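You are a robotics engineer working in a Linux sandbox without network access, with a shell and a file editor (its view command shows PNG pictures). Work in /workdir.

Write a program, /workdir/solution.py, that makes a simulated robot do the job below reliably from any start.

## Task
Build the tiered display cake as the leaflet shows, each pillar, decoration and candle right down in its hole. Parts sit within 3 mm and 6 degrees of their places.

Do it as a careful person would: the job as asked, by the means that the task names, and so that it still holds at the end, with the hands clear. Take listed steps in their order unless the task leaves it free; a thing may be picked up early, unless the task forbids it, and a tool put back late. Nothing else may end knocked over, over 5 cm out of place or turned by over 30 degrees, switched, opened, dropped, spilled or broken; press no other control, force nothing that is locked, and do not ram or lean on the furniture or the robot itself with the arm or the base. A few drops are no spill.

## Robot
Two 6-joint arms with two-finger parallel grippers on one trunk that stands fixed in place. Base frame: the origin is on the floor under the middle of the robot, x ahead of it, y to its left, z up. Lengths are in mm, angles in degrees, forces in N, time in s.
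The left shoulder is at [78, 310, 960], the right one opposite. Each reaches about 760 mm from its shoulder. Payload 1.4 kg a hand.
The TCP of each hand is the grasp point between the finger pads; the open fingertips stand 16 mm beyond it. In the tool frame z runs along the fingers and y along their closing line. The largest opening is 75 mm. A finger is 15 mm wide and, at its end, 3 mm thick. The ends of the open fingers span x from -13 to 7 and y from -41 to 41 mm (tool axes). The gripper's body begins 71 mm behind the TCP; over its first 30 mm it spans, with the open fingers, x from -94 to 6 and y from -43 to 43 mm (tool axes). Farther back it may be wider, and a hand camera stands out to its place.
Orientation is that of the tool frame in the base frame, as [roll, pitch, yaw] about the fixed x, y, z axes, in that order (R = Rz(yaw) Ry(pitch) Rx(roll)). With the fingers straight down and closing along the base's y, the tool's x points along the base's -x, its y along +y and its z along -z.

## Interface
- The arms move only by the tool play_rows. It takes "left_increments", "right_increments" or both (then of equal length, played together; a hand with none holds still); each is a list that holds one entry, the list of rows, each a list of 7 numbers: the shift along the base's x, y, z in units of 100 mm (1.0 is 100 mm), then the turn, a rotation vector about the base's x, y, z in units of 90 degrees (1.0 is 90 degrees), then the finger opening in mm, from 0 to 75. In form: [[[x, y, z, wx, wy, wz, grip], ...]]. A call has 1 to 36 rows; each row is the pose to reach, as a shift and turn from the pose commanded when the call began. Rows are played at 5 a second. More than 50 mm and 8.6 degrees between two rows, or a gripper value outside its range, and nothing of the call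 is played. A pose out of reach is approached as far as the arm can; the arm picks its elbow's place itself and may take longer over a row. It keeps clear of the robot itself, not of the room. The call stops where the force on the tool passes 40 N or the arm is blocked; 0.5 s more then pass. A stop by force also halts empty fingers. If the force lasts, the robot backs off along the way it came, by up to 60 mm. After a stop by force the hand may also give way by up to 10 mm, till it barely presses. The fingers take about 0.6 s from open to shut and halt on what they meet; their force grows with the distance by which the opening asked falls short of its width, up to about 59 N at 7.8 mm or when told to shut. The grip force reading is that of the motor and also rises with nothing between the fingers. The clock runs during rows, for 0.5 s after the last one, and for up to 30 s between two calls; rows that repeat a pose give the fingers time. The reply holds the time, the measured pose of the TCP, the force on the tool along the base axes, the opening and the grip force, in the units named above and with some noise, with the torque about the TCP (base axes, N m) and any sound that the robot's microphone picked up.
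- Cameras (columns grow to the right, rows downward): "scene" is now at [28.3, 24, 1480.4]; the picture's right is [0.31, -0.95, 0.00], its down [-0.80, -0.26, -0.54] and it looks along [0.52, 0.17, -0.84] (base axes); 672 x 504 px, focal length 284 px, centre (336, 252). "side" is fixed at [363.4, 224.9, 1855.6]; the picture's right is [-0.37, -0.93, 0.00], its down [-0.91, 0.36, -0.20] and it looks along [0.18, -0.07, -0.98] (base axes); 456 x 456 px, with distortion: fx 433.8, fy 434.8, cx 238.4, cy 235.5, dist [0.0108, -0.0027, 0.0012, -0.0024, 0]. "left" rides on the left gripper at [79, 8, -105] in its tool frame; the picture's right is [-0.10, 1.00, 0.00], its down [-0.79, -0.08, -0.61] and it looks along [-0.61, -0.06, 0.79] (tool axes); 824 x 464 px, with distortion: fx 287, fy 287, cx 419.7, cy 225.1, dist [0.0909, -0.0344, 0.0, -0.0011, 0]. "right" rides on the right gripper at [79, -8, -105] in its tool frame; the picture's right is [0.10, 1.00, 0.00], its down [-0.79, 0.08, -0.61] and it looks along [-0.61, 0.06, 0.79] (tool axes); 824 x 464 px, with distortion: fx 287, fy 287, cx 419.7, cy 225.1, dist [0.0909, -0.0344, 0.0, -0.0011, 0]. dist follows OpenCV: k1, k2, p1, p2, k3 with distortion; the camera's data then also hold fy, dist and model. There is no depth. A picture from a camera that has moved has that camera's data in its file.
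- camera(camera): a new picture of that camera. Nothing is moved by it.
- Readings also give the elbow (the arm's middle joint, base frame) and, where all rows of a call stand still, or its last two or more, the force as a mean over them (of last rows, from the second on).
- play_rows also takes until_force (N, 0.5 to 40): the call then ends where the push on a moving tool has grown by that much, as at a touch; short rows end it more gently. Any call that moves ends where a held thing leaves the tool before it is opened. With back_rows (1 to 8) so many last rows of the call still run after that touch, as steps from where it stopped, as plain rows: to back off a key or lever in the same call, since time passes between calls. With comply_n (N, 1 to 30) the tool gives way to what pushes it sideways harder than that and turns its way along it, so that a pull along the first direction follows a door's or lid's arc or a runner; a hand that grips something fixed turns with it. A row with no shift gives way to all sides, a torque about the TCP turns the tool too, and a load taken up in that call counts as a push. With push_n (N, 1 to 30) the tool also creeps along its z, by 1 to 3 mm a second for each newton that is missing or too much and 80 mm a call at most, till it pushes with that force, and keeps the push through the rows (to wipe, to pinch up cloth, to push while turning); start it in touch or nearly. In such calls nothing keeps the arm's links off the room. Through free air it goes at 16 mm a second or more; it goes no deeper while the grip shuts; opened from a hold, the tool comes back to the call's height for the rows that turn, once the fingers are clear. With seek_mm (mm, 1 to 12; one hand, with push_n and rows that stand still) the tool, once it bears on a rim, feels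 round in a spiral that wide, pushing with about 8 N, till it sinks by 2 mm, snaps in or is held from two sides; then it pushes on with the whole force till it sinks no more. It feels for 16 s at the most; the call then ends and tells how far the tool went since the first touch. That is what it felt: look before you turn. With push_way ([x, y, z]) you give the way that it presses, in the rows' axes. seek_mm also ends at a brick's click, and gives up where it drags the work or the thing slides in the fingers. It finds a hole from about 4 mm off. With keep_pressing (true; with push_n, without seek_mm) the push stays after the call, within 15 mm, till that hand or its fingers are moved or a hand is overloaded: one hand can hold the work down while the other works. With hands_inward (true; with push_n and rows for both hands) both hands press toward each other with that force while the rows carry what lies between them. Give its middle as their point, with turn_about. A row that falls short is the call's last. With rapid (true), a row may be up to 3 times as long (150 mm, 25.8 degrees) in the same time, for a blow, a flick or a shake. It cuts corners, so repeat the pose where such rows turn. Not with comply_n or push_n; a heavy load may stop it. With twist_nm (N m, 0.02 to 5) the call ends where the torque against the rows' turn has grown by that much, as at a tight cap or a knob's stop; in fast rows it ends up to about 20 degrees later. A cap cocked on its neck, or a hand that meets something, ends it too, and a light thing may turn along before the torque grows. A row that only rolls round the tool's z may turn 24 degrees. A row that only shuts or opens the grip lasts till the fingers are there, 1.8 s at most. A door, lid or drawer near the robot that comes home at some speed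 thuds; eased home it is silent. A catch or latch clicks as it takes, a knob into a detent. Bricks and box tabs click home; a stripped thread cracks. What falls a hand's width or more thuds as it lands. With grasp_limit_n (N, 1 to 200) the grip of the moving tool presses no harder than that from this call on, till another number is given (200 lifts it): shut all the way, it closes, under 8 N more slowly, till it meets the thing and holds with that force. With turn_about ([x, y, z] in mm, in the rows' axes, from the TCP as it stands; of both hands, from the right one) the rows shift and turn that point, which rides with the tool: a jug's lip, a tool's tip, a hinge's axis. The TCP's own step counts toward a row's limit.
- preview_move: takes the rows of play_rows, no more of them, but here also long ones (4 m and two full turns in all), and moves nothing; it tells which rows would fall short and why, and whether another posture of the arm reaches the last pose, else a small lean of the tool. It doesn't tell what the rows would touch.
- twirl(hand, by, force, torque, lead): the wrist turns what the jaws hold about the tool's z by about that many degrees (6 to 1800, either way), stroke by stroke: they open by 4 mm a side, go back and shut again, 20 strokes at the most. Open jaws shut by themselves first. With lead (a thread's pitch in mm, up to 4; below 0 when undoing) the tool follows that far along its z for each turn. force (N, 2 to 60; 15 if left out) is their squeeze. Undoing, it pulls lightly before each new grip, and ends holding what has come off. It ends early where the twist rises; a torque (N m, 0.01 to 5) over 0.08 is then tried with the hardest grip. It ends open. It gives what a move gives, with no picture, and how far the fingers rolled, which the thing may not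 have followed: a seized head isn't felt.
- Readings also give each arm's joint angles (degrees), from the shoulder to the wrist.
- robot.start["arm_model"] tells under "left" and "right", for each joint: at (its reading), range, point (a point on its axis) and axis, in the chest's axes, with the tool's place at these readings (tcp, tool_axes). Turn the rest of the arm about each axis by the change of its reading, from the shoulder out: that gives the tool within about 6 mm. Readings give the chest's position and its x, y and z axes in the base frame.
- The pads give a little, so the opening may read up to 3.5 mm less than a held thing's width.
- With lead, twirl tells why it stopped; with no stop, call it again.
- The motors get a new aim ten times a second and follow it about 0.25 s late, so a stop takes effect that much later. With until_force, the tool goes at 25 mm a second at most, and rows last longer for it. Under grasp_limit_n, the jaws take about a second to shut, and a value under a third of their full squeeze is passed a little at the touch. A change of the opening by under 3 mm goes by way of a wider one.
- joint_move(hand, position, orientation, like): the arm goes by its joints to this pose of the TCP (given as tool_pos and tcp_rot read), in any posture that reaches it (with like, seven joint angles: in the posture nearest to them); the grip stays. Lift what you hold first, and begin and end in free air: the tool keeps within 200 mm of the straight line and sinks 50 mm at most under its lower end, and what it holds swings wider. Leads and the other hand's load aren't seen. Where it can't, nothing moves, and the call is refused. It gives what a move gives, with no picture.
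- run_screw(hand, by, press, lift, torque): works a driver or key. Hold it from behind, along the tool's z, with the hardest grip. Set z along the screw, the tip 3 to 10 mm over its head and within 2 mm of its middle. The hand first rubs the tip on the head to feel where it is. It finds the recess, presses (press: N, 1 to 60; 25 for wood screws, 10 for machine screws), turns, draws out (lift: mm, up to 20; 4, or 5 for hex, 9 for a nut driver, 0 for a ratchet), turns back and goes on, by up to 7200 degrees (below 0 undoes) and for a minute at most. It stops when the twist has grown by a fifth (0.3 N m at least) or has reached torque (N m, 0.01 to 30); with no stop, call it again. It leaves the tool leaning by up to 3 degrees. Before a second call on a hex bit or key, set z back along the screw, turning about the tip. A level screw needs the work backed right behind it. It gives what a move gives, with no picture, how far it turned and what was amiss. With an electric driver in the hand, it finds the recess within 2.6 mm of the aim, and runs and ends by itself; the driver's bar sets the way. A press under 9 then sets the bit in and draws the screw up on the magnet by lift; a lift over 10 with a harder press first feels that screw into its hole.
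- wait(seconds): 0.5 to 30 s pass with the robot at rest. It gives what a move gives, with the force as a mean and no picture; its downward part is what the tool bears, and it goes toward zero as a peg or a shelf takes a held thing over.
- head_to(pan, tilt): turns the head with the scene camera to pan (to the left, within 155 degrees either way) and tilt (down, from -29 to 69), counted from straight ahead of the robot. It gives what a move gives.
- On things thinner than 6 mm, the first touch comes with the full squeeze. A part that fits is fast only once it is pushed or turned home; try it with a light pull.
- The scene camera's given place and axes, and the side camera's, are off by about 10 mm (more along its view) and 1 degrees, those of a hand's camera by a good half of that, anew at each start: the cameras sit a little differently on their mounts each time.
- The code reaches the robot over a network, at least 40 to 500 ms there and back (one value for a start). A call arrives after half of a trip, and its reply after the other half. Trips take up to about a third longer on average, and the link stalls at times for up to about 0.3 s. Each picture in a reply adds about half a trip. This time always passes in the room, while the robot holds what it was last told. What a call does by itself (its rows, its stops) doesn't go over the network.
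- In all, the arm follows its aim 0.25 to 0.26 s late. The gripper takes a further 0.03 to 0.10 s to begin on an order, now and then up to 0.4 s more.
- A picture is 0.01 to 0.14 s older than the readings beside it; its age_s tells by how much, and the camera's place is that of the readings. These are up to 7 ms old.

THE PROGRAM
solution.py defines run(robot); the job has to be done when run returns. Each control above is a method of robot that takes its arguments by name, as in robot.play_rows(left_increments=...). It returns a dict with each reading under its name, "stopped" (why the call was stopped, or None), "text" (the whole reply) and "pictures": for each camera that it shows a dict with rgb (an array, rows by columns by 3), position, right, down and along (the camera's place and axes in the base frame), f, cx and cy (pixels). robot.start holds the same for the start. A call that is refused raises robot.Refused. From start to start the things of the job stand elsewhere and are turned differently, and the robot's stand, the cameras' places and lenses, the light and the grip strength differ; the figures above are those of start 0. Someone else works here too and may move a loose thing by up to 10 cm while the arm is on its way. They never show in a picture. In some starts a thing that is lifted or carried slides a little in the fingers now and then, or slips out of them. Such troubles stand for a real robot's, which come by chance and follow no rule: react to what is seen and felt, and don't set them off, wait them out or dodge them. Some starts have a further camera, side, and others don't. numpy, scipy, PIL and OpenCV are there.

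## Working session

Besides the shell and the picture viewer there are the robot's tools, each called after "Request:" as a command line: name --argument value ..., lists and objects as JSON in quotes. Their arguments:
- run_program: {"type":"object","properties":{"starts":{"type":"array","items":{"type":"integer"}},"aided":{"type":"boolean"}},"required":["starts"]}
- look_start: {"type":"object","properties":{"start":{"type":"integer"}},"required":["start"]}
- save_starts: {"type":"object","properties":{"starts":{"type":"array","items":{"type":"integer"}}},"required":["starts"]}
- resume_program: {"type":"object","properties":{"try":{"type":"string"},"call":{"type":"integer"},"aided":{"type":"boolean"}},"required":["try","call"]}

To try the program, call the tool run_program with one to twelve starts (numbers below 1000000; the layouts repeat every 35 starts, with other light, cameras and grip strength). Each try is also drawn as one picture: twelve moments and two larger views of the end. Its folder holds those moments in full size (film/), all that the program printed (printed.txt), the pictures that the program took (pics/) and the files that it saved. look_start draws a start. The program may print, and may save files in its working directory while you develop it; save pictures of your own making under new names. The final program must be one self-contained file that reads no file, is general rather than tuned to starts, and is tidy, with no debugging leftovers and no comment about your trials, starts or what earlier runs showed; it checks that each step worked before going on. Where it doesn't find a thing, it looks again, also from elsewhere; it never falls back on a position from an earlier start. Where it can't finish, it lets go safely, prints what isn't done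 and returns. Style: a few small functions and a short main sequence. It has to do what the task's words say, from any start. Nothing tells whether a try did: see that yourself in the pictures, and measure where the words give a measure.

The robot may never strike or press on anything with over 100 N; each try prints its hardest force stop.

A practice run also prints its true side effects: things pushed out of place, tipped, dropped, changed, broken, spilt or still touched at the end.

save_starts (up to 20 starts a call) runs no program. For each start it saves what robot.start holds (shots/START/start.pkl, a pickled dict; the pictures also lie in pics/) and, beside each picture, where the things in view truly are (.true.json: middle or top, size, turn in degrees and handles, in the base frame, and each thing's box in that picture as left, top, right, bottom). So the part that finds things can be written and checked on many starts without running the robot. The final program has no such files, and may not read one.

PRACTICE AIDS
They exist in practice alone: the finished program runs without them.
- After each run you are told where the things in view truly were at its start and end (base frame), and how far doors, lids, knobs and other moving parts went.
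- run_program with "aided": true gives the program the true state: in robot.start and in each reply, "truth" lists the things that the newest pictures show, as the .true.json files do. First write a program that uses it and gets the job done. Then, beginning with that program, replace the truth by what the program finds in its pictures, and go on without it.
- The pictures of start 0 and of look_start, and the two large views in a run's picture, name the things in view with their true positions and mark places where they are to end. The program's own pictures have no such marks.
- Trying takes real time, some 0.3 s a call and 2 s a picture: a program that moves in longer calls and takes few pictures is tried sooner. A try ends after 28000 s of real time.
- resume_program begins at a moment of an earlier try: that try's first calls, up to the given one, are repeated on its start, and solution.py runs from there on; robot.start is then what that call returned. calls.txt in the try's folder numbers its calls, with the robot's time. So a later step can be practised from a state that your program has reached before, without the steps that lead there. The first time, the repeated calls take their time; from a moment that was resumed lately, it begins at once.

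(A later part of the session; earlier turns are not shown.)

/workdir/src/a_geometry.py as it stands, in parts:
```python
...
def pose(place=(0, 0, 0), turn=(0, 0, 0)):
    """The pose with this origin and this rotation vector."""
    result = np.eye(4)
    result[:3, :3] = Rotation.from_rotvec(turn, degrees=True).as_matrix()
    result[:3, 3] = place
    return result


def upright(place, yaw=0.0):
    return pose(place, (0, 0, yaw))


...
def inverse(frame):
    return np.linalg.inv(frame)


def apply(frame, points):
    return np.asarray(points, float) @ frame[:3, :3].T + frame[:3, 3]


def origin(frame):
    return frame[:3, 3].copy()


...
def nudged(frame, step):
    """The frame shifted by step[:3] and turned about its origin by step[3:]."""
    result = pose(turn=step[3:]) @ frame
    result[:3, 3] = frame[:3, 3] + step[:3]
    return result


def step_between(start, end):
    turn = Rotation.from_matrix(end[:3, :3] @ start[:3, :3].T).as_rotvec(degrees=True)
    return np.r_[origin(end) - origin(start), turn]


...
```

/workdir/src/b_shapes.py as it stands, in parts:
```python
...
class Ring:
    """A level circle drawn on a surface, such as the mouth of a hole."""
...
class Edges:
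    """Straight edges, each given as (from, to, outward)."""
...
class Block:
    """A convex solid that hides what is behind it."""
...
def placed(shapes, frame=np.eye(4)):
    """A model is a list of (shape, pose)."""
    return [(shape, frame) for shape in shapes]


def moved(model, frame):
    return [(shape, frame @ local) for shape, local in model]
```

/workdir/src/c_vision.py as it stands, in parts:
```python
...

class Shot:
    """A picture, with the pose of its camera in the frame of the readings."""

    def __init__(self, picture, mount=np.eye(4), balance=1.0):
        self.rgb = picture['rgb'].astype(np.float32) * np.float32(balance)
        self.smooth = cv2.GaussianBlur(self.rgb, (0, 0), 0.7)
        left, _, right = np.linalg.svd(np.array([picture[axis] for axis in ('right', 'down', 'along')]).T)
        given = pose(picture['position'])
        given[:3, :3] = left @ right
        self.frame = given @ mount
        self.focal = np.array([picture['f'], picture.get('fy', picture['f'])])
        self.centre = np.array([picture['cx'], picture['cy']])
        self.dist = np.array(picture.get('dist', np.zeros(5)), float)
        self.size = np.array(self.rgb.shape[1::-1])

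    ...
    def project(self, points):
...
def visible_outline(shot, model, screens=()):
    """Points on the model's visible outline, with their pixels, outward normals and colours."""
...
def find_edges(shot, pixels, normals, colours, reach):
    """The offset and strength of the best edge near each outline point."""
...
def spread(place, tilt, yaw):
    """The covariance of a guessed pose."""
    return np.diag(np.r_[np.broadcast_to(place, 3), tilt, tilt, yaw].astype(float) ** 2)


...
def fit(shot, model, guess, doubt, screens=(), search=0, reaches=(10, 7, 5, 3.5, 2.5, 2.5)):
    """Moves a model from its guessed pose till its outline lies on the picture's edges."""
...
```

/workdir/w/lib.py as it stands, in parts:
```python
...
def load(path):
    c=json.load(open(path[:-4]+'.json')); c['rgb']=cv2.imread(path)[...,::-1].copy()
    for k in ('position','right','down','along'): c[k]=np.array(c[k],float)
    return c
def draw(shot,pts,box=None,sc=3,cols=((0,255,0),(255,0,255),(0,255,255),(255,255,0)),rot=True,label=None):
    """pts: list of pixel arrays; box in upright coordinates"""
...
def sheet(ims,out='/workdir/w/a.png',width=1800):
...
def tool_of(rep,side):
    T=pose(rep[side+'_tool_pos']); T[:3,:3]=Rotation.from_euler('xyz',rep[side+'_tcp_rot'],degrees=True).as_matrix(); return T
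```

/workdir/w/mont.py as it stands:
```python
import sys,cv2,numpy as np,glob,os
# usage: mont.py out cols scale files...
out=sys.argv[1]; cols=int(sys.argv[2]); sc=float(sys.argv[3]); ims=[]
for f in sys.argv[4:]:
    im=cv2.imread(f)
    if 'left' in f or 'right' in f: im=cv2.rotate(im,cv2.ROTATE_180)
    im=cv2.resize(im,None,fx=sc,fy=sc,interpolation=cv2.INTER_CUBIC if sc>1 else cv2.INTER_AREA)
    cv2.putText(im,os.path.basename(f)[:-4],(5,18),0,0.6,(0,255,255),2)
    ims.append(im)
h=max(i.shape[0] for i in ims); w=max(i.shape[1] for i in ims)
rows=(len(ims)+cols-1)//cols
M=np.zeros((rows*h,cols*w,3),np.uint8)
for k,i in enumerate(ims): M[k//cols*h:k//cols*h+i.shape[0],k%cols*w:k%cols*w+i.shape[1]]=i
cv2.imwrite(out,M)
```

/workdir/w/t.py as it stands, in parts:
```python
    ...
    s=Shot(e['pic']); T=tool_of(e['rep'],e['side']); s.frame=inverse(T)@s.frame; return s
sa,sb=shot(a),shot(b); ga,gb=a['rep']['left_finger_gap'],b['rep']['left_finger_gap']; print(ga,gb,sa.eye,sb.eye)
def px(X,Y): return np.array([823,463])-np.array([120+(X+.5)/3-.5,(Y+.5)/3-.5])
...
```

View /workdir/w/a.png

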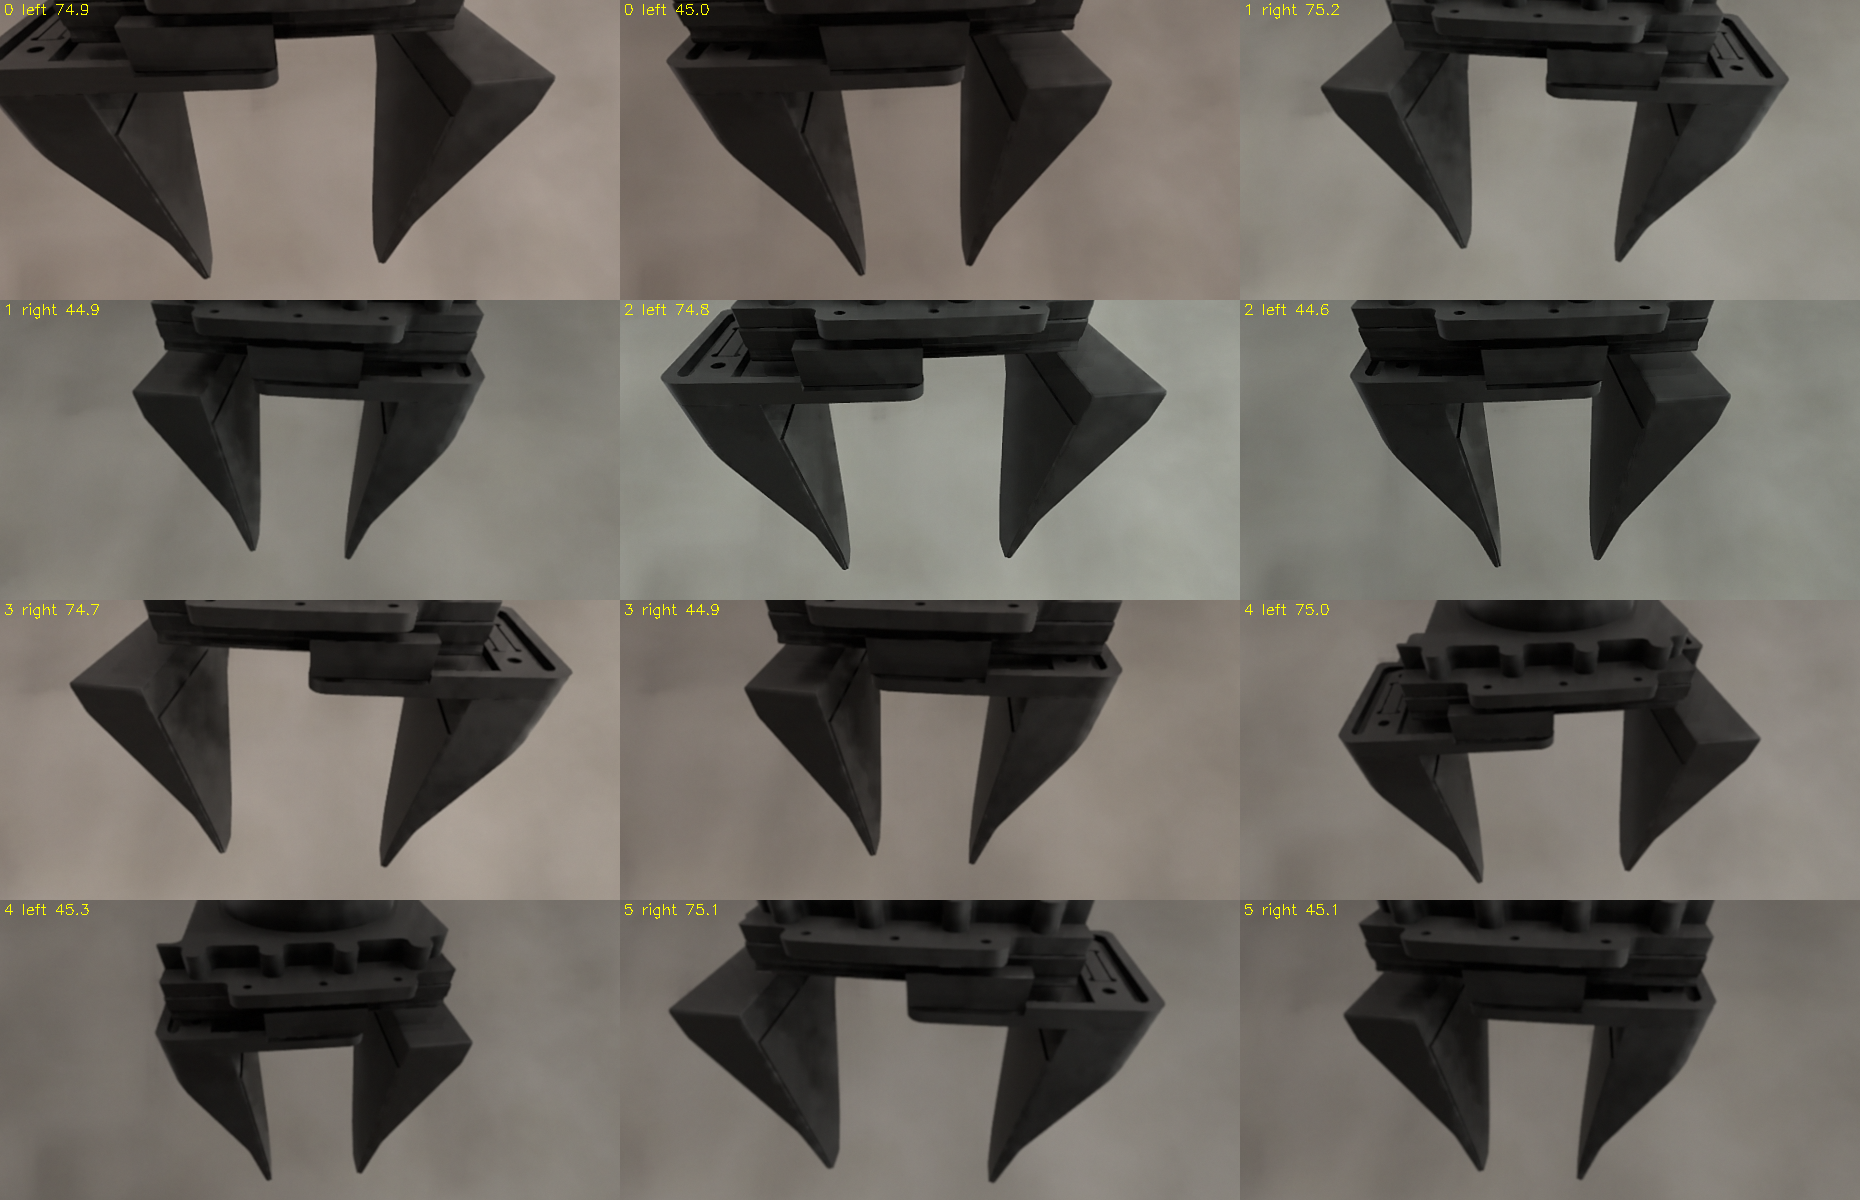

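```bash
cd /workdir/w; cat > fingers.py <<'E'
from lib import *
data=[]
for k,s in enumerate((0,6,9)):
    L=pickle.load(open(f'../runs/009_start{s}/log.pkl','rb'))
    for e in L[:12]:
        sh=Shot(e['pic']); sh.frame=inverse(tool_of(e['rep'],e['side']))@sh.frame
        sh.pic=e['pic']
        data.append([2*k+(e['side']=='right'),e['side'],sh,e['rep'][e['side']+'_finger_gap']])
for g in range(6):
    fr=[d[2].frame for d in data if d[0]==g]; m=np.mean([step_between(fr[0],f) for f in fr],0)
    for d in data:
        if d[0]==g: d[2].frame0=nudged(fr[0],m); d[3]=round(d[3]/15)*15.
names=['T0','T1','K','KA','KB','F1','F2','F3','KB2']
V0=np.array([[4,0,13],[4,2.8,13],[4,7.7,-13.5],[1,24.5,-52],[5,25,-56],[-6,0,11.5],[-20,0,-1],[-45,0,-42],[5,26,-63.5]],float)
def edges(V,side,gap):
    T0,T1,K,KA,KB,F1,F2,F3,KB2=V; out=[]
    for sg in (1,-1):
        isA=(sg==1)==(side=='left')
        f=lambda v: np.array([v[0],sg*(v[1]+gap/2),v[2]])
        o=np.array([0,sg,0.]); 
        out+=[(f(T1),f(K),o),(f(K),f(KA if isA else KB),o),(f(T0),f(T1),np.array([1.,0,1])),(f(T0),f(F1),-o),(f(F1),f(F2),-o),(f(F2),f(F3),-o)]
        if not isA: out.append((f(KB),f(KB2),o))
    return out
def tips(sh):
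    g=sh.smooth.sum(2); ret,_=cv2.threshold(np.clip(g/3,0,255).astype(np.uint8)[150:],0,255,cv2.THRESH_OTSU)
    m=(g/3<ret); m[:120]=0
    n,lab,st,_=cv2.connectedComponentsWithStats(m.astype(np.uint8)); m=lab==1+st[1:,4].argmax()
    ys,xs=np.nonzero(m); i=ys.argmin(); far=abs(xs-xs[i])>100; j=np.flatnonzero(far)[ys[far].argmin()]
    return np.array(sorted([(xs[ys==ys[i]][abs(xs[ys==ys[i]]-xs[i])<20].mean(),ys[i]),(xs[(ys==ys[j])&far].mean(),ys[j])]))
M=np.zeros((6,6))
for g in range(6):
    d=[d for d in data if d[0]==g][0]; t=tips(d[2])
    def f(v):
        d[2].frame=nudged(d[2].frame0,np.r_[v,0,0,0]); return (d[2].project(np.array([[4,-39,13],[4,39,13]]))-t).ravel()
    r=least_squares(f,np.zeros(3)); M[g,:3]=r.x; print(g,r.x,r.fun)
V=V0.copy()
def plain(sh,p):
    q=(np.array(p,float).reshape(-1,1,2)-sh.centre)/sh.focal
    return np.c_[cv2.undistortPoints(q,np.eye(3),sh.dist).reshape(-1,2),np.ones(len(p))]
for it,reach in enumerate((8,5,3,2,2)):
    obs=[]
    for g,side,sh,gap in data:
        if gap<29: continue
        sh.frame=nudged(sh.frame0,M[g]); o=[]
        for e in edges(V,side,gap):
            pts,pix,nor,col=visible_outline(sh,placed([Edges([e],DARK,1.0)]))
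            off,st=find_edges(sh,pix,nor,col,reach); k=st>8
            o.append(plain(sh,(pix+nor*off[:,None])[k]) if k.any() else np.zeros((0,3)))
        obs.append((g,side,sh,gap,o))
    def f(x):
        V=x[:27].reshape(9,3); M=x[27:].reshape(6,6); r=[]
        for g,side,sh,gap,o in obs:
            B=inverse(nudged(sh.frame0,M[g]))
            for (a,b,_),q in zip(edges(V,side,gap),o):
                l=np.cross(apply(B,a),apply(B,b)); r.append(q@l/np.hypot(l[0],l[1])*287)
        r=np.concatenate(r); f.r=r
        return np.r_[r/0.5,(V-V0).ravel()/1.5,V[[0,5,6,7],1]*100,V[0,[0,2]]*10-V[1,[0,2]]*10,(M/[7,7,7,.6,.6,.6]).ravel()*3]
    r=least_squares(f,np.r_[V.ravel(),M.ravel()],loss='soft_l1',max_nfev=8); V=r.x[:27].reshape(9,3); M=r.x[27:].reshape(6,6); f(r.x)
    print(it,np.median(abs(f.r)),f.r.std())
for n,v in zip(names,V): print(n,v)
print(M); pickle.dump((V,M),open('fing.pkl','wb'))
ims=[]
for g,side,sh,gap in data:
    if gap==75 :
        sh.frame=nudged(sh.frame0,M[g]); ims.append(draw(sh,[visible_outline(sh,placed([Edges(edges(V,side,gap),DARK,3)]))[1]],None,1.7))
sheet(ims,width=1900)
E
time python3 fingers.py
```

```text
0 [-8.4  -4.09  9.02] [-0.03 -0.41  0.04  0.4 ]
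1 [ 4.86 -2.69 -0.03] [-0.02  0.2   0.02 -0.21]
2 [-1.21  0.74  1.8 ] [ 0.06  0.8  -0.07 -0.78]
3 [ 0.36 -0.12  2.71] [-0.03  0.32  0.03 -0.33]
4 [  0.75   4.25 -12.53] [ 0.02  0.29 -0.03 -0.28]
5 [-5.77 -5.22 -2.13] [-0.05  0.54  0.04 -0.55]
0 0.24877256242957918 0.578694195425721
1 0.08328463863451295 0.21909426731610177
2 0.06603651393412163 0.16527667210723967
3 0.06121225071864289 0.14571273205912538
4 0.06022093529260609 0.14631691574049596
T0 [ 3.96  0.07 12.66]
T1 [ 4.33  2.58 12.98]
K [  4.43   7.49 -14.33]
KA [  4.5   23.43 -52.37]
KB [  4.65  24.97 -56.27]
F1 [-6.76  0.13 13.29]
F2 [-18.65   0.02  -0.85]
F3 [-46.62  -0.   -40.84]
KB2 [  4.32  25.3  -63.5 ]
[[ -7.64  -3.61   7.75  -0.03  -0.05   0.15]
 [  5.11  -2.36  -1.83   0.25   0.32  -0.04]
 [ -0.26   0.38   0.06   0.18   0.04  -0.65]
 [  1.13  -0.78   1.95  -0.1   -0.15  -0.21]
 [  1.44   2.96 -14.16  -0.27   0.09  -0.54]
 [ -4.54  -5.63  -2.62  -0.13  -0.35  -0.07]]
real	0m33.939s
user	0m33.936s
sys	0m2.374s
```

View /workdir/w/a.png

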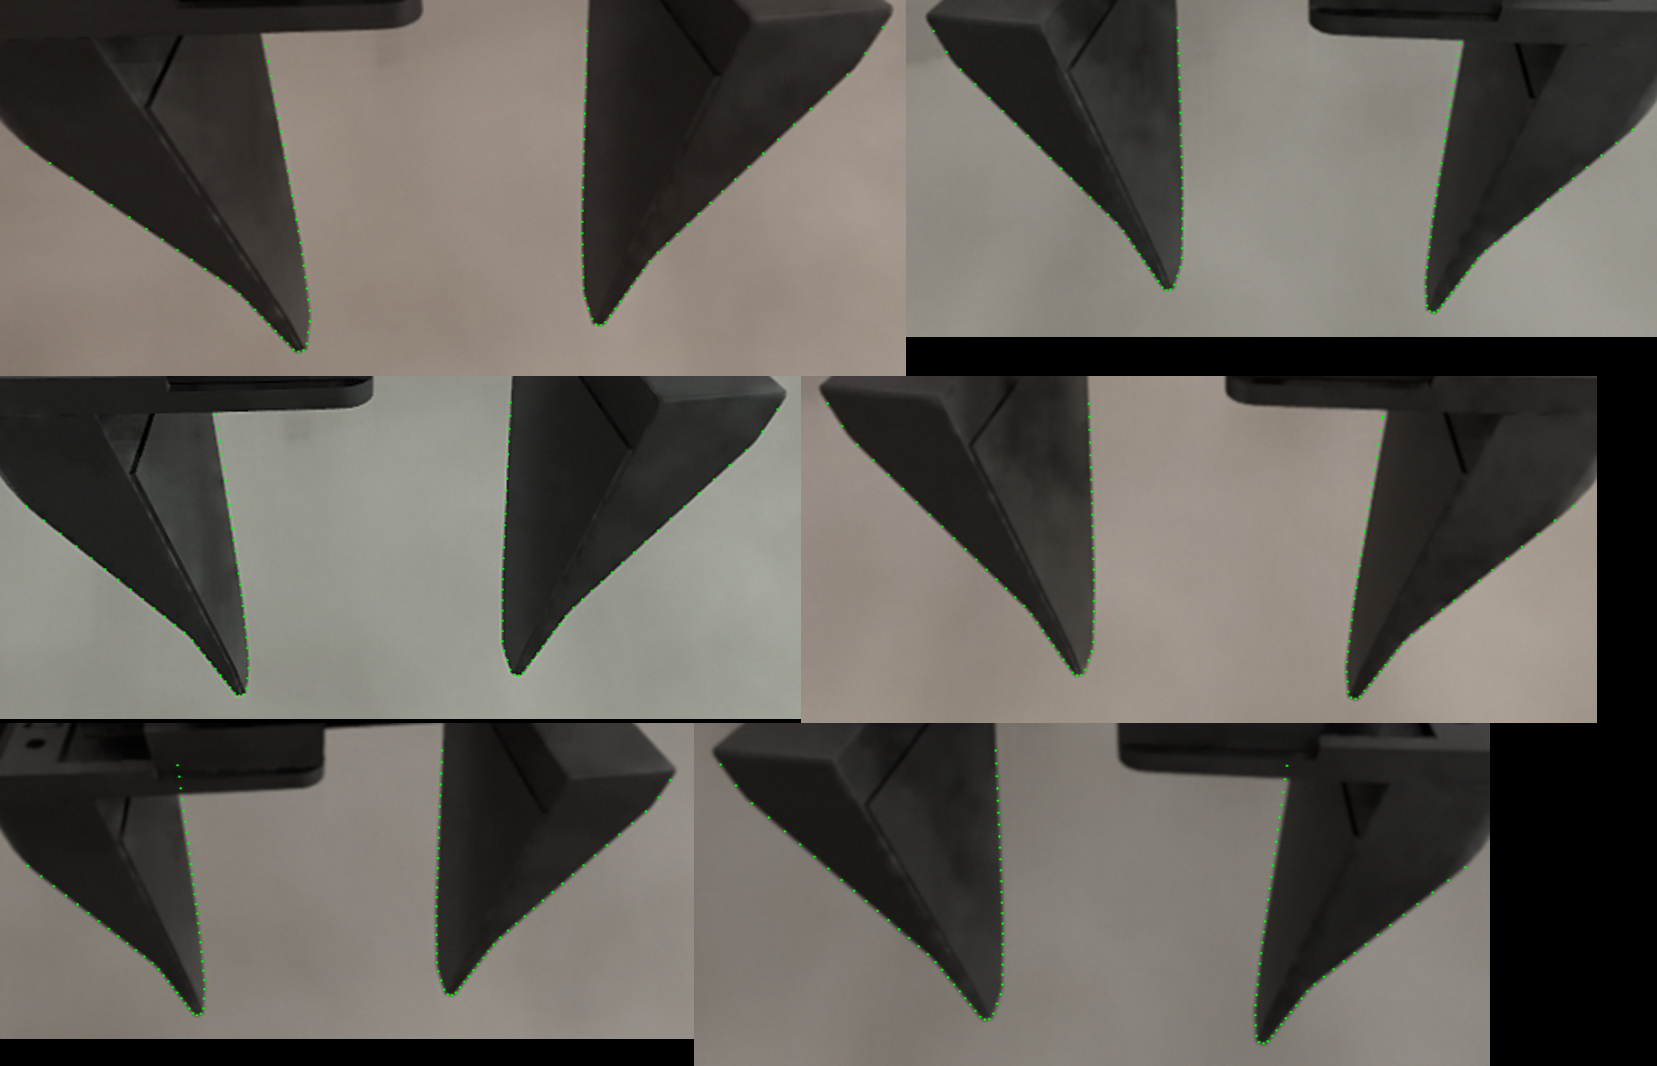

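```bash
cd /workdir/w; ls ../runs/009_start6/pics/*.png | tail -4; python3 mont.py a.png 2 1.1 $(ls ../runs/009_start6/pics/*.png | tail -4) ../runs/008_start0/pics/022_right.png ../runs/008_start0/pics/090_right.png
```

```text
../runs/009_start6/pics/036_right.png
../runs/009_start6/pics/039_right.png
../runs/009_start6/pics/041_right.png
../runs/009_start6/pics/044_right.png
```

View /workdir/w/a.png

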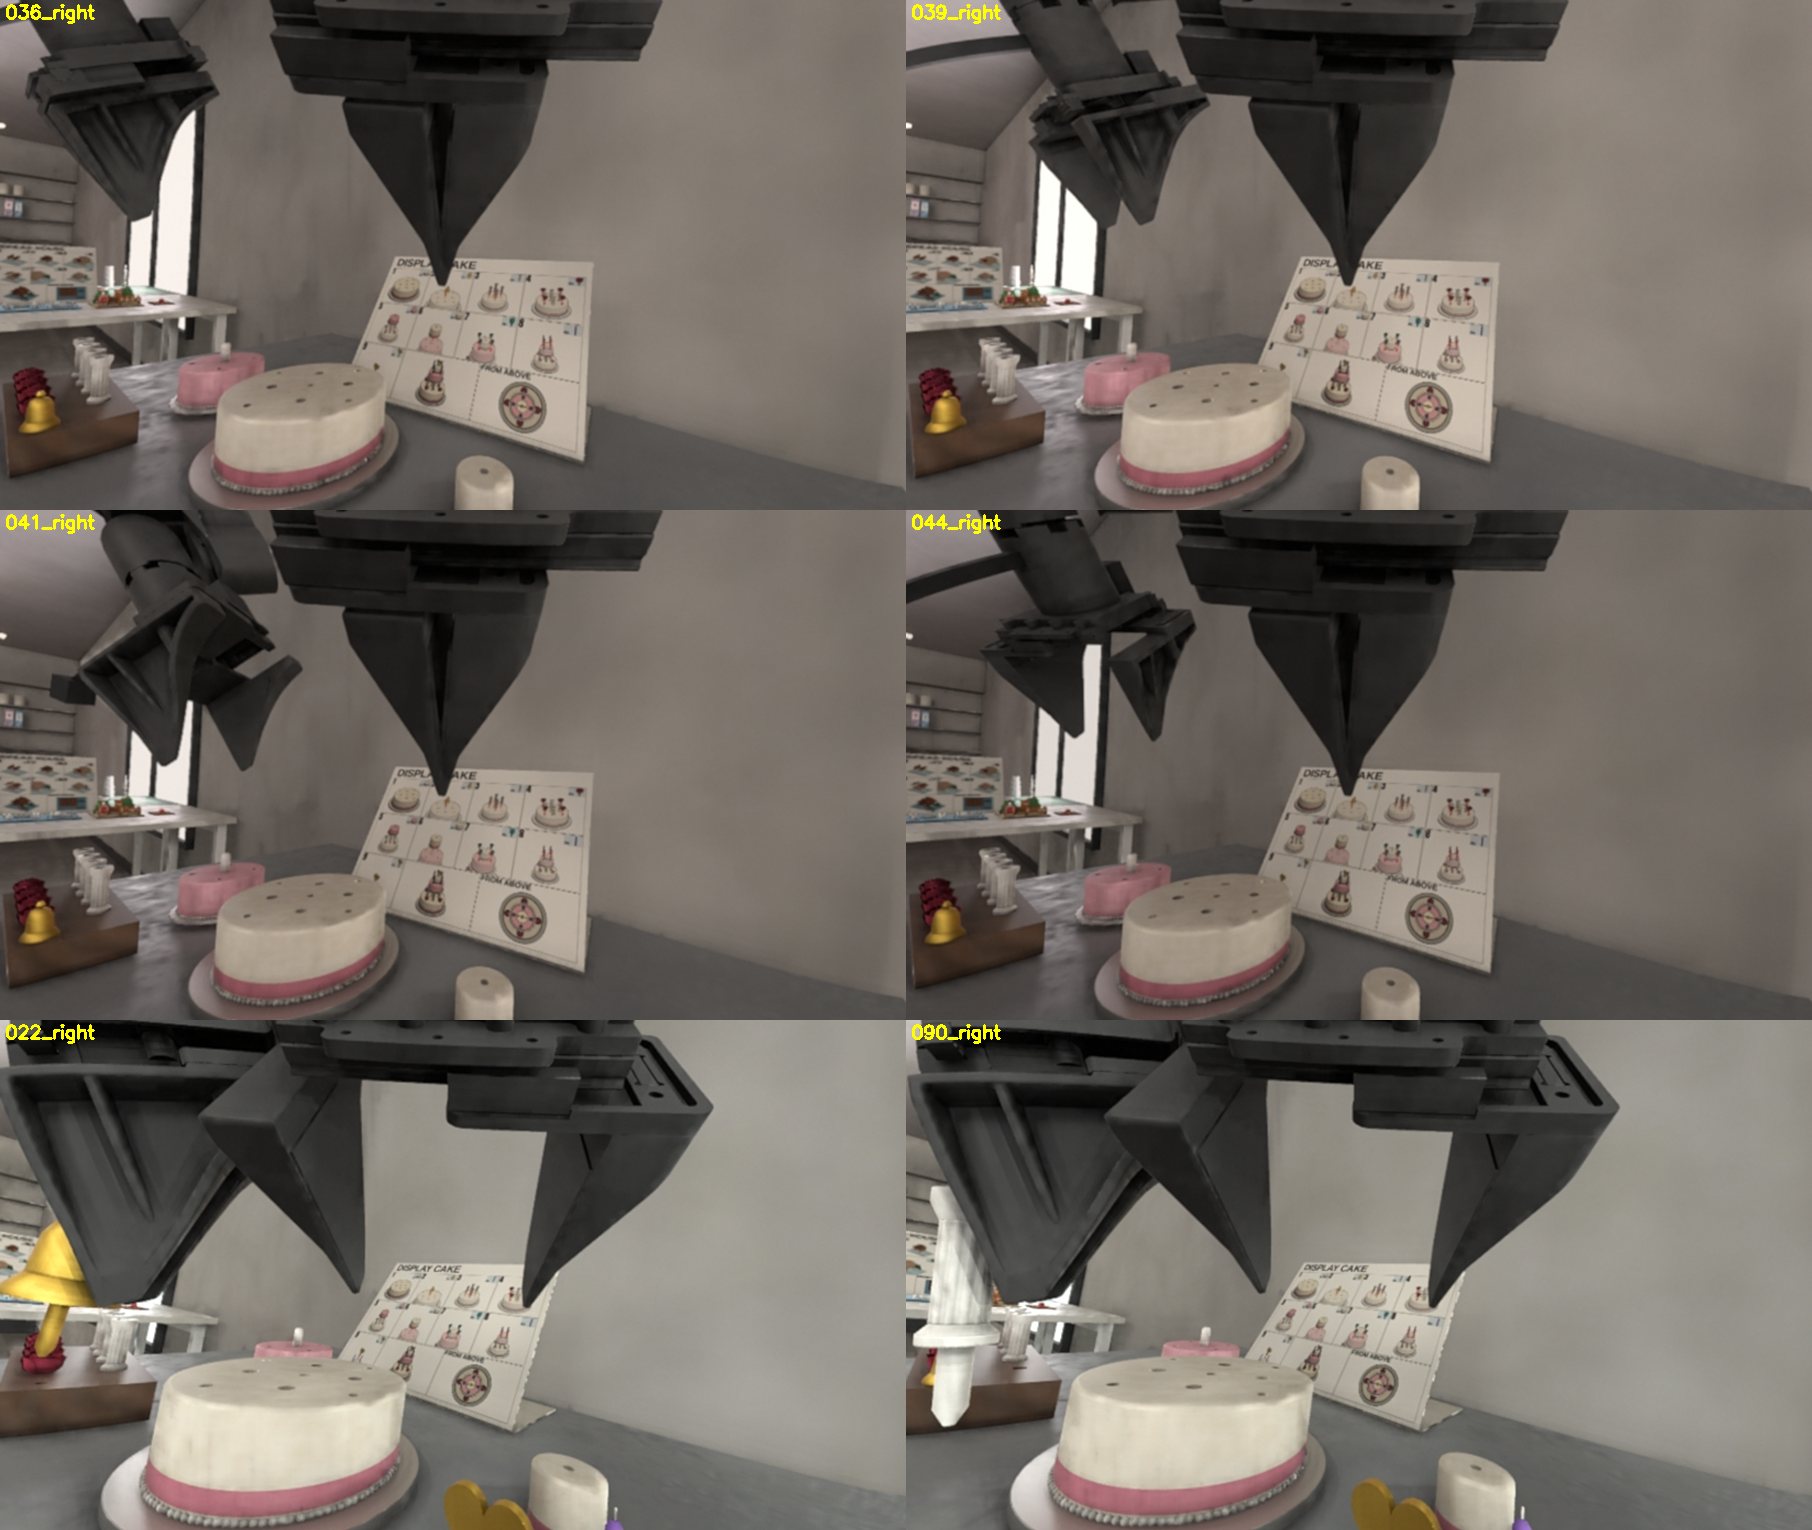

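```bash
cd /workdir; python3 - <<'E'
import re
s=open('src/c_vision.py').read()
old=s[s.index('class Shot:'):s.index('        self.focal =')]
new='''def camera_pose(picture):
    """Where a picture's own data put its camera."""
    left, _, right = np.linalg.svd(np.array([picture[axis] for axis in ('right', 'down', 'along')]).T)
    frame = pose(picture['position'])
    frame[:3, :3] = left @ right
    return frame


class Shot:
    """A picture and the pose of its camera."""

    def __init__(self, picture, frame, balance=1.0):
        self.rgb = picture['rgb'].astype(np.float32) * np.float32(balance)
        self.smooth = cv2.GaussianBlur(self.rgb, (0, 0), 0.7)
        self.frame = frame
'''
open('src/c_vision.py','w').write(s.replace(old,new))
E
cat > src/d_hand.py <<'E'

# ---------------------------------------------------------------- the hand
# In the tool frame; y counts outward from a finger's pad.

FINGER_BACK = [(6.1, 0, 15.8), (6.3, 2.6, 16), (6.4, 7.5, -11.3), (6.5, 23.5, -49.4)]
FINGER_PAD = [(6.1, 0, 15.8), (-4.7, 0, 16.2), (-16.6, 0, 2.1), (-44.6, 0, -37.8)]
FINGER_SOLIDS = [
    [(7, -0.4, 16.8), (7, 3.4, 16.8), (-5.3, -0.4, 16.8), (-5.3, 3.4, 16.8),
     (7, -0.4, -11.3), (7, 8.3, -11.3), (-27, -0.4, -11.3), (-27, 8.3, -11.3)],
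    [(7, -0.4, -11.3), (7, 8.3, -11.3), (-27, -0.4, -11.3), (-27, 8.3, -11.3),
     (7, -0.4, -54), (7, 26.5, -54), (-59, -0.4, -54), (-59, 26.5, -54)],
    [(x, y, z) for x, z in ((7, -54), (-59, -54), (7, -71), (-94, -71)) for y in (-0.4, 26.5)]]
PALM = [(x, y, z) for x in (-94, 9) for y in (-50, 50) for z in (-60, -105)]


def on_finger(points, side, gap):
    return (np.array(points, float) + (0, gap / 2, 0)) * (1, side, 1)


def finger_edges(gap):
    edges = []
    for side in (-1, 1):
        back, pad = on_finger(FINGER_BACK, side, gap), on_finger(FINGER_PAD, side, gap)
        edges += [(back[0], back[1], (1, 0, 1))]
        edges += [(a, b, (0, side, 0)) for a, b in zip(back[1:], back[2:])]
        edges += [(a, b, (0, -side, 0)) for a, b in zip(pad, pad[1:])]
    return placed([Edges(edges, DARK, 1.0)])


def hand_solids(gap):
    return placed([Block(on_finger(solid, side, gap)) for solid in FINGER_SOLIDS for side in (-1, 1)] + [Block(PALM)])


def camera_on_tool(picture, stated, gap):
    """The hand camera's true pose on the tool, from where it sees the open fingers."""
    shot, model = Shot(picture, stated), finger_edges(gap)
    fits = [fit(shot, model, pose(depth * stated[:3, 2]), spread(7, 0.5, 0.5), search=40,
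                reaches=(14, 10, 7, 5, 3, 2, 2)) for depth in (0, -8, 8)]
    best = max(fits, key=lambda found: found.share)
    return inverse(best.frame) @ stated, best.share
E
cd w; cat > t.py <<'E'
from lib import *
R={}
for s in (0,6,9):
    L=pickle.load(open(f'../runs/009_start{s}/log.pkl','rb'))
    st=pickle.load(open(f'../shots/{s}/start.pkl','rb'))
    for e in (L[0],L[6]):
        side=e['side']; C=inverse(tool_of(e['rep'],side))@camera_pose(e['pic']); t=time.time()
        E,sh=camera_on_tool(e['pic'],C,75); print(s,side,step_between(C,E),round(sh,2),round(time.time()-t,2)); R[s,side]=E
        p=st['pictures'][side]; C=inverse(tool_of(st,side))@camera_pose(p); E2,sh=camera_on_tool(p,C,75); print('    from start',step_between(E,E2),round(sh,2))
A=[]
for s in range(35):
    st=pickle.load(open(f'../shots/{s}/start.pkl','rb'))
    for side in ('left','right'):
        p=st['pictures'][side]; C=inverse(tool_of(st,side))@camera_pose(p); E2,sh=camera_on_tool(p,C,75); A.append([*step_between(C,E2),sh]); R.setdefault((s,side),E2)
A=np.array(A); print(np.sort(A[:,6])); g=A[:,6]>.6; print(A[g].mean(0),A[g].std(0),abs(A[g]).max(0))
pickle.dump(R,open('eyes.pkl','wb'))
E
python3 t.py
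```

```text
0 left [-5.65 -3.84 10.9  -0.05  0.03  0.11] 0.99 0.55
    from start [-0.17 -0.17  0.17  0.02  0.06 -0.07] 0.84
0 right [ 7.11 -2.33  1.51  0.25  0.29 -0.12] 0.94 0.57
    from start [ 0.06 -0.02 -0.06  0.   -0.03 -0.01] 0.83
6 left [ 1.81  1.62  3.32  0.36  0.06 -0.3 ] 0.96 0.46
    from start [-0.05 -0.02  0.2   0.04 -0.01 -0.01] 0.78
6 right [ 2.77 -0.72  4.86 -0.05 -0.09 -0.14] 0.92 0.31
    from start [-0.    0.07 -0.12  0.02  0.01  0.02] 0.76
9 left [  2.88   4.5  -10.67  -0.02   0.22  -0.11] 0.94 0.27
    from start [-0.15 -0.18  1.29  0.15 -0.17 -0.08] 0.74
9 right [-2.79 -5.7   0.27 -0.16 -0.26 -0.1 ] 0.91 0.42
    from start [ 0.2   0.45 -0.64  0.05  0.02  0.2 ] 0.72
[0.53 0.64 0.67 0.68 0.7  0.71 0.72 0.73 0.73 0.74 0.74 0.74 0.74 0.74 0.75 0.75 0.76 0.76 0.76 0.76 0.76 0.76 0.76 0.76 0.76 0.76 0.77 0.77 0.77 0.77 0.77 0.77 0.77 0.78 0.78 0.78 0.78 0.78 0.78
 0.78 0.78 0.79 0.79 0.79 0.79 0.79 0.8  0.8  0.81 0.82 0.82 0.82 0.83 0.83 0.83 0.84 0.84 0.84 0.84 0.84 0.84 0.84 0.85 0.86 0.86 0.86 0.87 0.87 0.88 0.9 ]
[ 0.58  0.47  2.    0.05 -0.13 -0.06  0.78] [4.94 3.93 5.69 0.25 0.24 0.15 0.05] [15.75  8.24 16.43  0.76  0.57  0.42  0.9 ]
```

```bash
cd /workdir/w; cat >> lib.py <<'E'
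EYES=pickle.load(open('/workdir/w/eyes.pkl','rb'))
def hshot(e,start,side=None):
    side=side or e.get('side','left'); T=tool_of(e['rep'],side); s=Shot(e['pic'],T@EYES[start,side]); s.tool=T; s.gap=e['rep'][side+'_finger_gap']; s.hand=moved(hand_solids(s.gap),T); return s
def fshot(path,start,gap=75):
    """from a saved picture file"""
    p=load(path); side='left' if 'left' in os.path.basename(path) else 'right'
    st=pickle.load(open(f'/workdir/shots/{start}/start.pkl','rb')); C=inverse(tool_of(st,side))@camera_pose(st['pictures'][side])
    T=camera_pose(p)@inverse(C); s=Shot(p,T@EYES[start,side]); s.tool=T; s.gap=gap; s.hand=moved(hand_solids(gap),T); return s
def truth(start):
    return json.load(open(f'/workdir/shots/{start}/pics/000_scene.true.json'))
E
cat > t.py <<'E'
from lib import *
print(truth(0))
for s in (0,4):
    L=pickle.load(open(f'../runs/007_start{s}/log.pkl','rb')); print(len(L),L[0].keys())
    for i,e in enumerate(L): 
        if i%6==0: print(i,e['rep']['left_tool_pos'],e['rep']['left_tcp_rot'],e['rep']['left_finger_gap'], e['pic'] is not None)
E
python3 t.py | cut -c1-1500
```

```text
{'time_s': 0.0, 'things': [{'name': 'large cake tier', 'centre': [548.0, 180.0, 781.0], 'size': [236.0, 236.0, 82.0], 'yaw': -94.0, 'tilt': 0, 'foot_top_z': [740.0, 822.0], 'box': [307, 196, 382, 268]}, {'name': 'cake pillar', 'centre': [504.0, 609.0, 796.0], 'size': [23.0, 23.0, 92.0], 'yaw': -92.0, 'tilt': 0, 'foot_top_z': [750.0, 842.0]}, {'name': 'sugar rose', 'centre': [448.0, 611.0, 781.0], 'size': [32.0, 32.0, 47.0], 'yaw': -92.0, 'tilt': 0, 'foot_top_z': [758.0, 805.0]}, {'name': 'candle holder', 'centre': [478.0, -231.0, 765.0], 'size': [17.0, 17.0, 30.0], 'yaw': -91.0, 'tilt': 0, 'foot_top_z': [750.0, 780.0]}, {'name': 'cake candle', 'centre': [534.0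, -232.0, 780.0], 'size': [8.0, 8.0, 68.0], 'yaw': -91.0, 'tilt': 0, 'foot_top_z': [746.0, 814.0]}, {'name': 'cake pillar', 'centre': [503.0, 559.0, 796.0], 'size': [23.0, 23.0, 92.0], 'yaw': -92.0, 'tilt': 0, 'foot_top_z': [750.0, 842.0], 'box': [218, 193, 232, 212]}, {'name': 'sugar rose', 'centre': [447.0, 561.0, 781.0], 'size': [32.0, 32.0, 47.0], 'yaw': -92.0, 'tilt': 0, 'foot_top_z': [758.0, 805.0], 'box': [211, 215, 223, 225]}, {'name': 'candle holder', 'centre': [479.0, -181.0, 765.0], 'size': [17.0, 17.0, 30.0], 'yaw': -91.0, 'tilt': 0, 'foot_top_z': [750.0, 780.0], 'box': [459, 276, 467, 284]}, {'name': 'cake candle', 'centre': [535.0, -182.0, 780.0], 'size': [8.0, 8.0, 68.0], 'yaw': -91.0, 'tilt': 0, 'foot_top_z': [746.0, 814.0], 'box': [462, 255, 471, 266]}, {'name': 'cake pillar', 'centre': [501.0, 509.0, 79
91 dict_keys(['side', 'cp', 'cr', 'rep', 'pic'])
0 [539.6, 182.7, 904.4] [-179.9, 25.8, 164.8] 74.9 True
6 [551.5, 180.4, 903.4] [-179.9, 25.8, 164.8] 74.9 TrueTraceback (most recent call last):
  File "/workdir/w/t.py", line 6, in <module>
    if i%6==0: print(i,e['rep']['left_tool_pos'],e['rep']['left_tcp_rot'],e['rep']['left_finger_gap'], e['pic'] is not None)
                                                                                                       ~^^^^^^^
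KeyError: 'pic'
```

```bash
cd /workdir/w; cat > t.py <<'E'
from lib import *
HOLES=[((0,0),3.75)]+[((35.36*a,35.36*b),5.9) for a in (-1,1) for b in (-1,1)]+[((81.7*a,81.7*b),3.9) for a,b in ((1,0),(0,1),(-1,0),(0,-1))]
model=placed([Ring((*c,0),r,DARK) for c,r in HOLES])
ims=[]
for s in (0,4):
    L=pickle.load(open(f'../runs/007_start{s}/log.pkl','rb')); t=truth(s)['things'][0]
    idx=[i for i,e in enumerate(L) if e.get('pic') is not None]; print(idx)
    for i in idx[::5][:6]:
        sh=hshot(L[i],s); G=upright([*t['centre'][:2],822],t['yaw']+90)
        F=fit(sh,model,G,spread(8,2,2),sh.hand,search=30); print(i,origin(sh.tool),step_between(G,F.frame),round(F.share,2),F.count,np.sqrt(np.diag(F.doubt)))
        rings=placed([Ring((0,0,z),r,DARK) for z,r in ((0,98),(-3,100),(-60,100),(-74,100),(-76,118))],F.frame)
        ims.append(draw(sh,[visible_outline(sh,moved(model,F.frame),sh.hand)[1],visible_outline(sh,rings,sh.hand)[1]],[130,80,700,464],1.1,label=(s,i)))
sheet(ims,width=1900)
E
python3 t.py
```

```text
[0, 6, 18, 27, 39, 48, 60, 64, 65, 66, 67, 68, 69, 70, 71, 72, 73, 74, 75, 76, 77, 78, 79, 80, 81, 82, 83, 84, 85, 86, 87, 88, 89, 90]
0 [539.6 182.7 904.4] [10.92 -6.27 -6.55  0.16 -2.01 -1.07] 0.78 200 [0.43 0.21 0.55 0.37 0.37 0.25]
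48 [540.3 178.3 909.1] [11.63 -3.68 -6.42 -0.13 -1.93 -1.15] 0.75 200 [0.39 0.18 0.52 0.37 0.36 0.24]
67 [564.  154.7 990.4] [ 0.74 -2.93  1.5   0.06 -0.34 -0.25] 1.0 20 [5.04 3.16 5.72 1.98 1.89 1.89]
72 [547.3 207.1 941.9] [11.54 -8.39 -6.55  0.36 -2.48 -0.85] 0.79 150 [0.54 0.66 0.85 0.52 0.49 0.46]
77 [589.8 212.5 987.9] [0. 0. 0. 0. 0. 0.] 0.0 0 [8. 8. 8. 2. 2. 2.]
82 [561.9 158.6 984.4] [ 2.81 -3.6   4.34 -0.05 -0.57 -0.3 ] 1.0 20 [5.44 2.71 5.6  1.98 1.88 1.88]
[0, 6, 18, 27, 39, 48, 60, 64, 65, 66, 67, 68, 69, 70, 71, 72, 73, 74, 75, 76, 77, 78, 79, 80, 81, 82, 83, 84, 85, 86, 87, 88, 89, 90]
0 [534.5 181.7 902.2] [  7.28  -2.68 -11.86  -0.15   0.36   0.84] 0.85 170 [0.38 0.24 0.52 0.43 0.38 0.3 ]
48 [538.6 177.9 907.8] [  7.56   0.27 -12.44  -0.11   0.05   1.05] 0.81 150 [0.55 0.3  0.85 0.46 0.52 0.29]
67 [562.9 155.2 990. ] [-2.41  0.45 -1.91 -0.04  0.11  0.04] 0.9 20 [4.77 3.51 5.85 1.99 1.88 1.89]
72 [546.7 206.3 940.8] [  3.72  -6.84 -12.9   -0.12   1.09   0.7 ] 0.81 100 [0.6  1.16 1.4  0.63 0.97 0.83]
77 [588.9 212.1 989.2] [0. 0. 0. 0. 0. 0.] 0.0 0 [8. 8. 8. 2. 2. 2.]
82 [560.4 159.6 984.1] [0. 0. 0. 0. 0. 0.] 0.0 0 [8. 8. 8. 2. 2. 2.]
```

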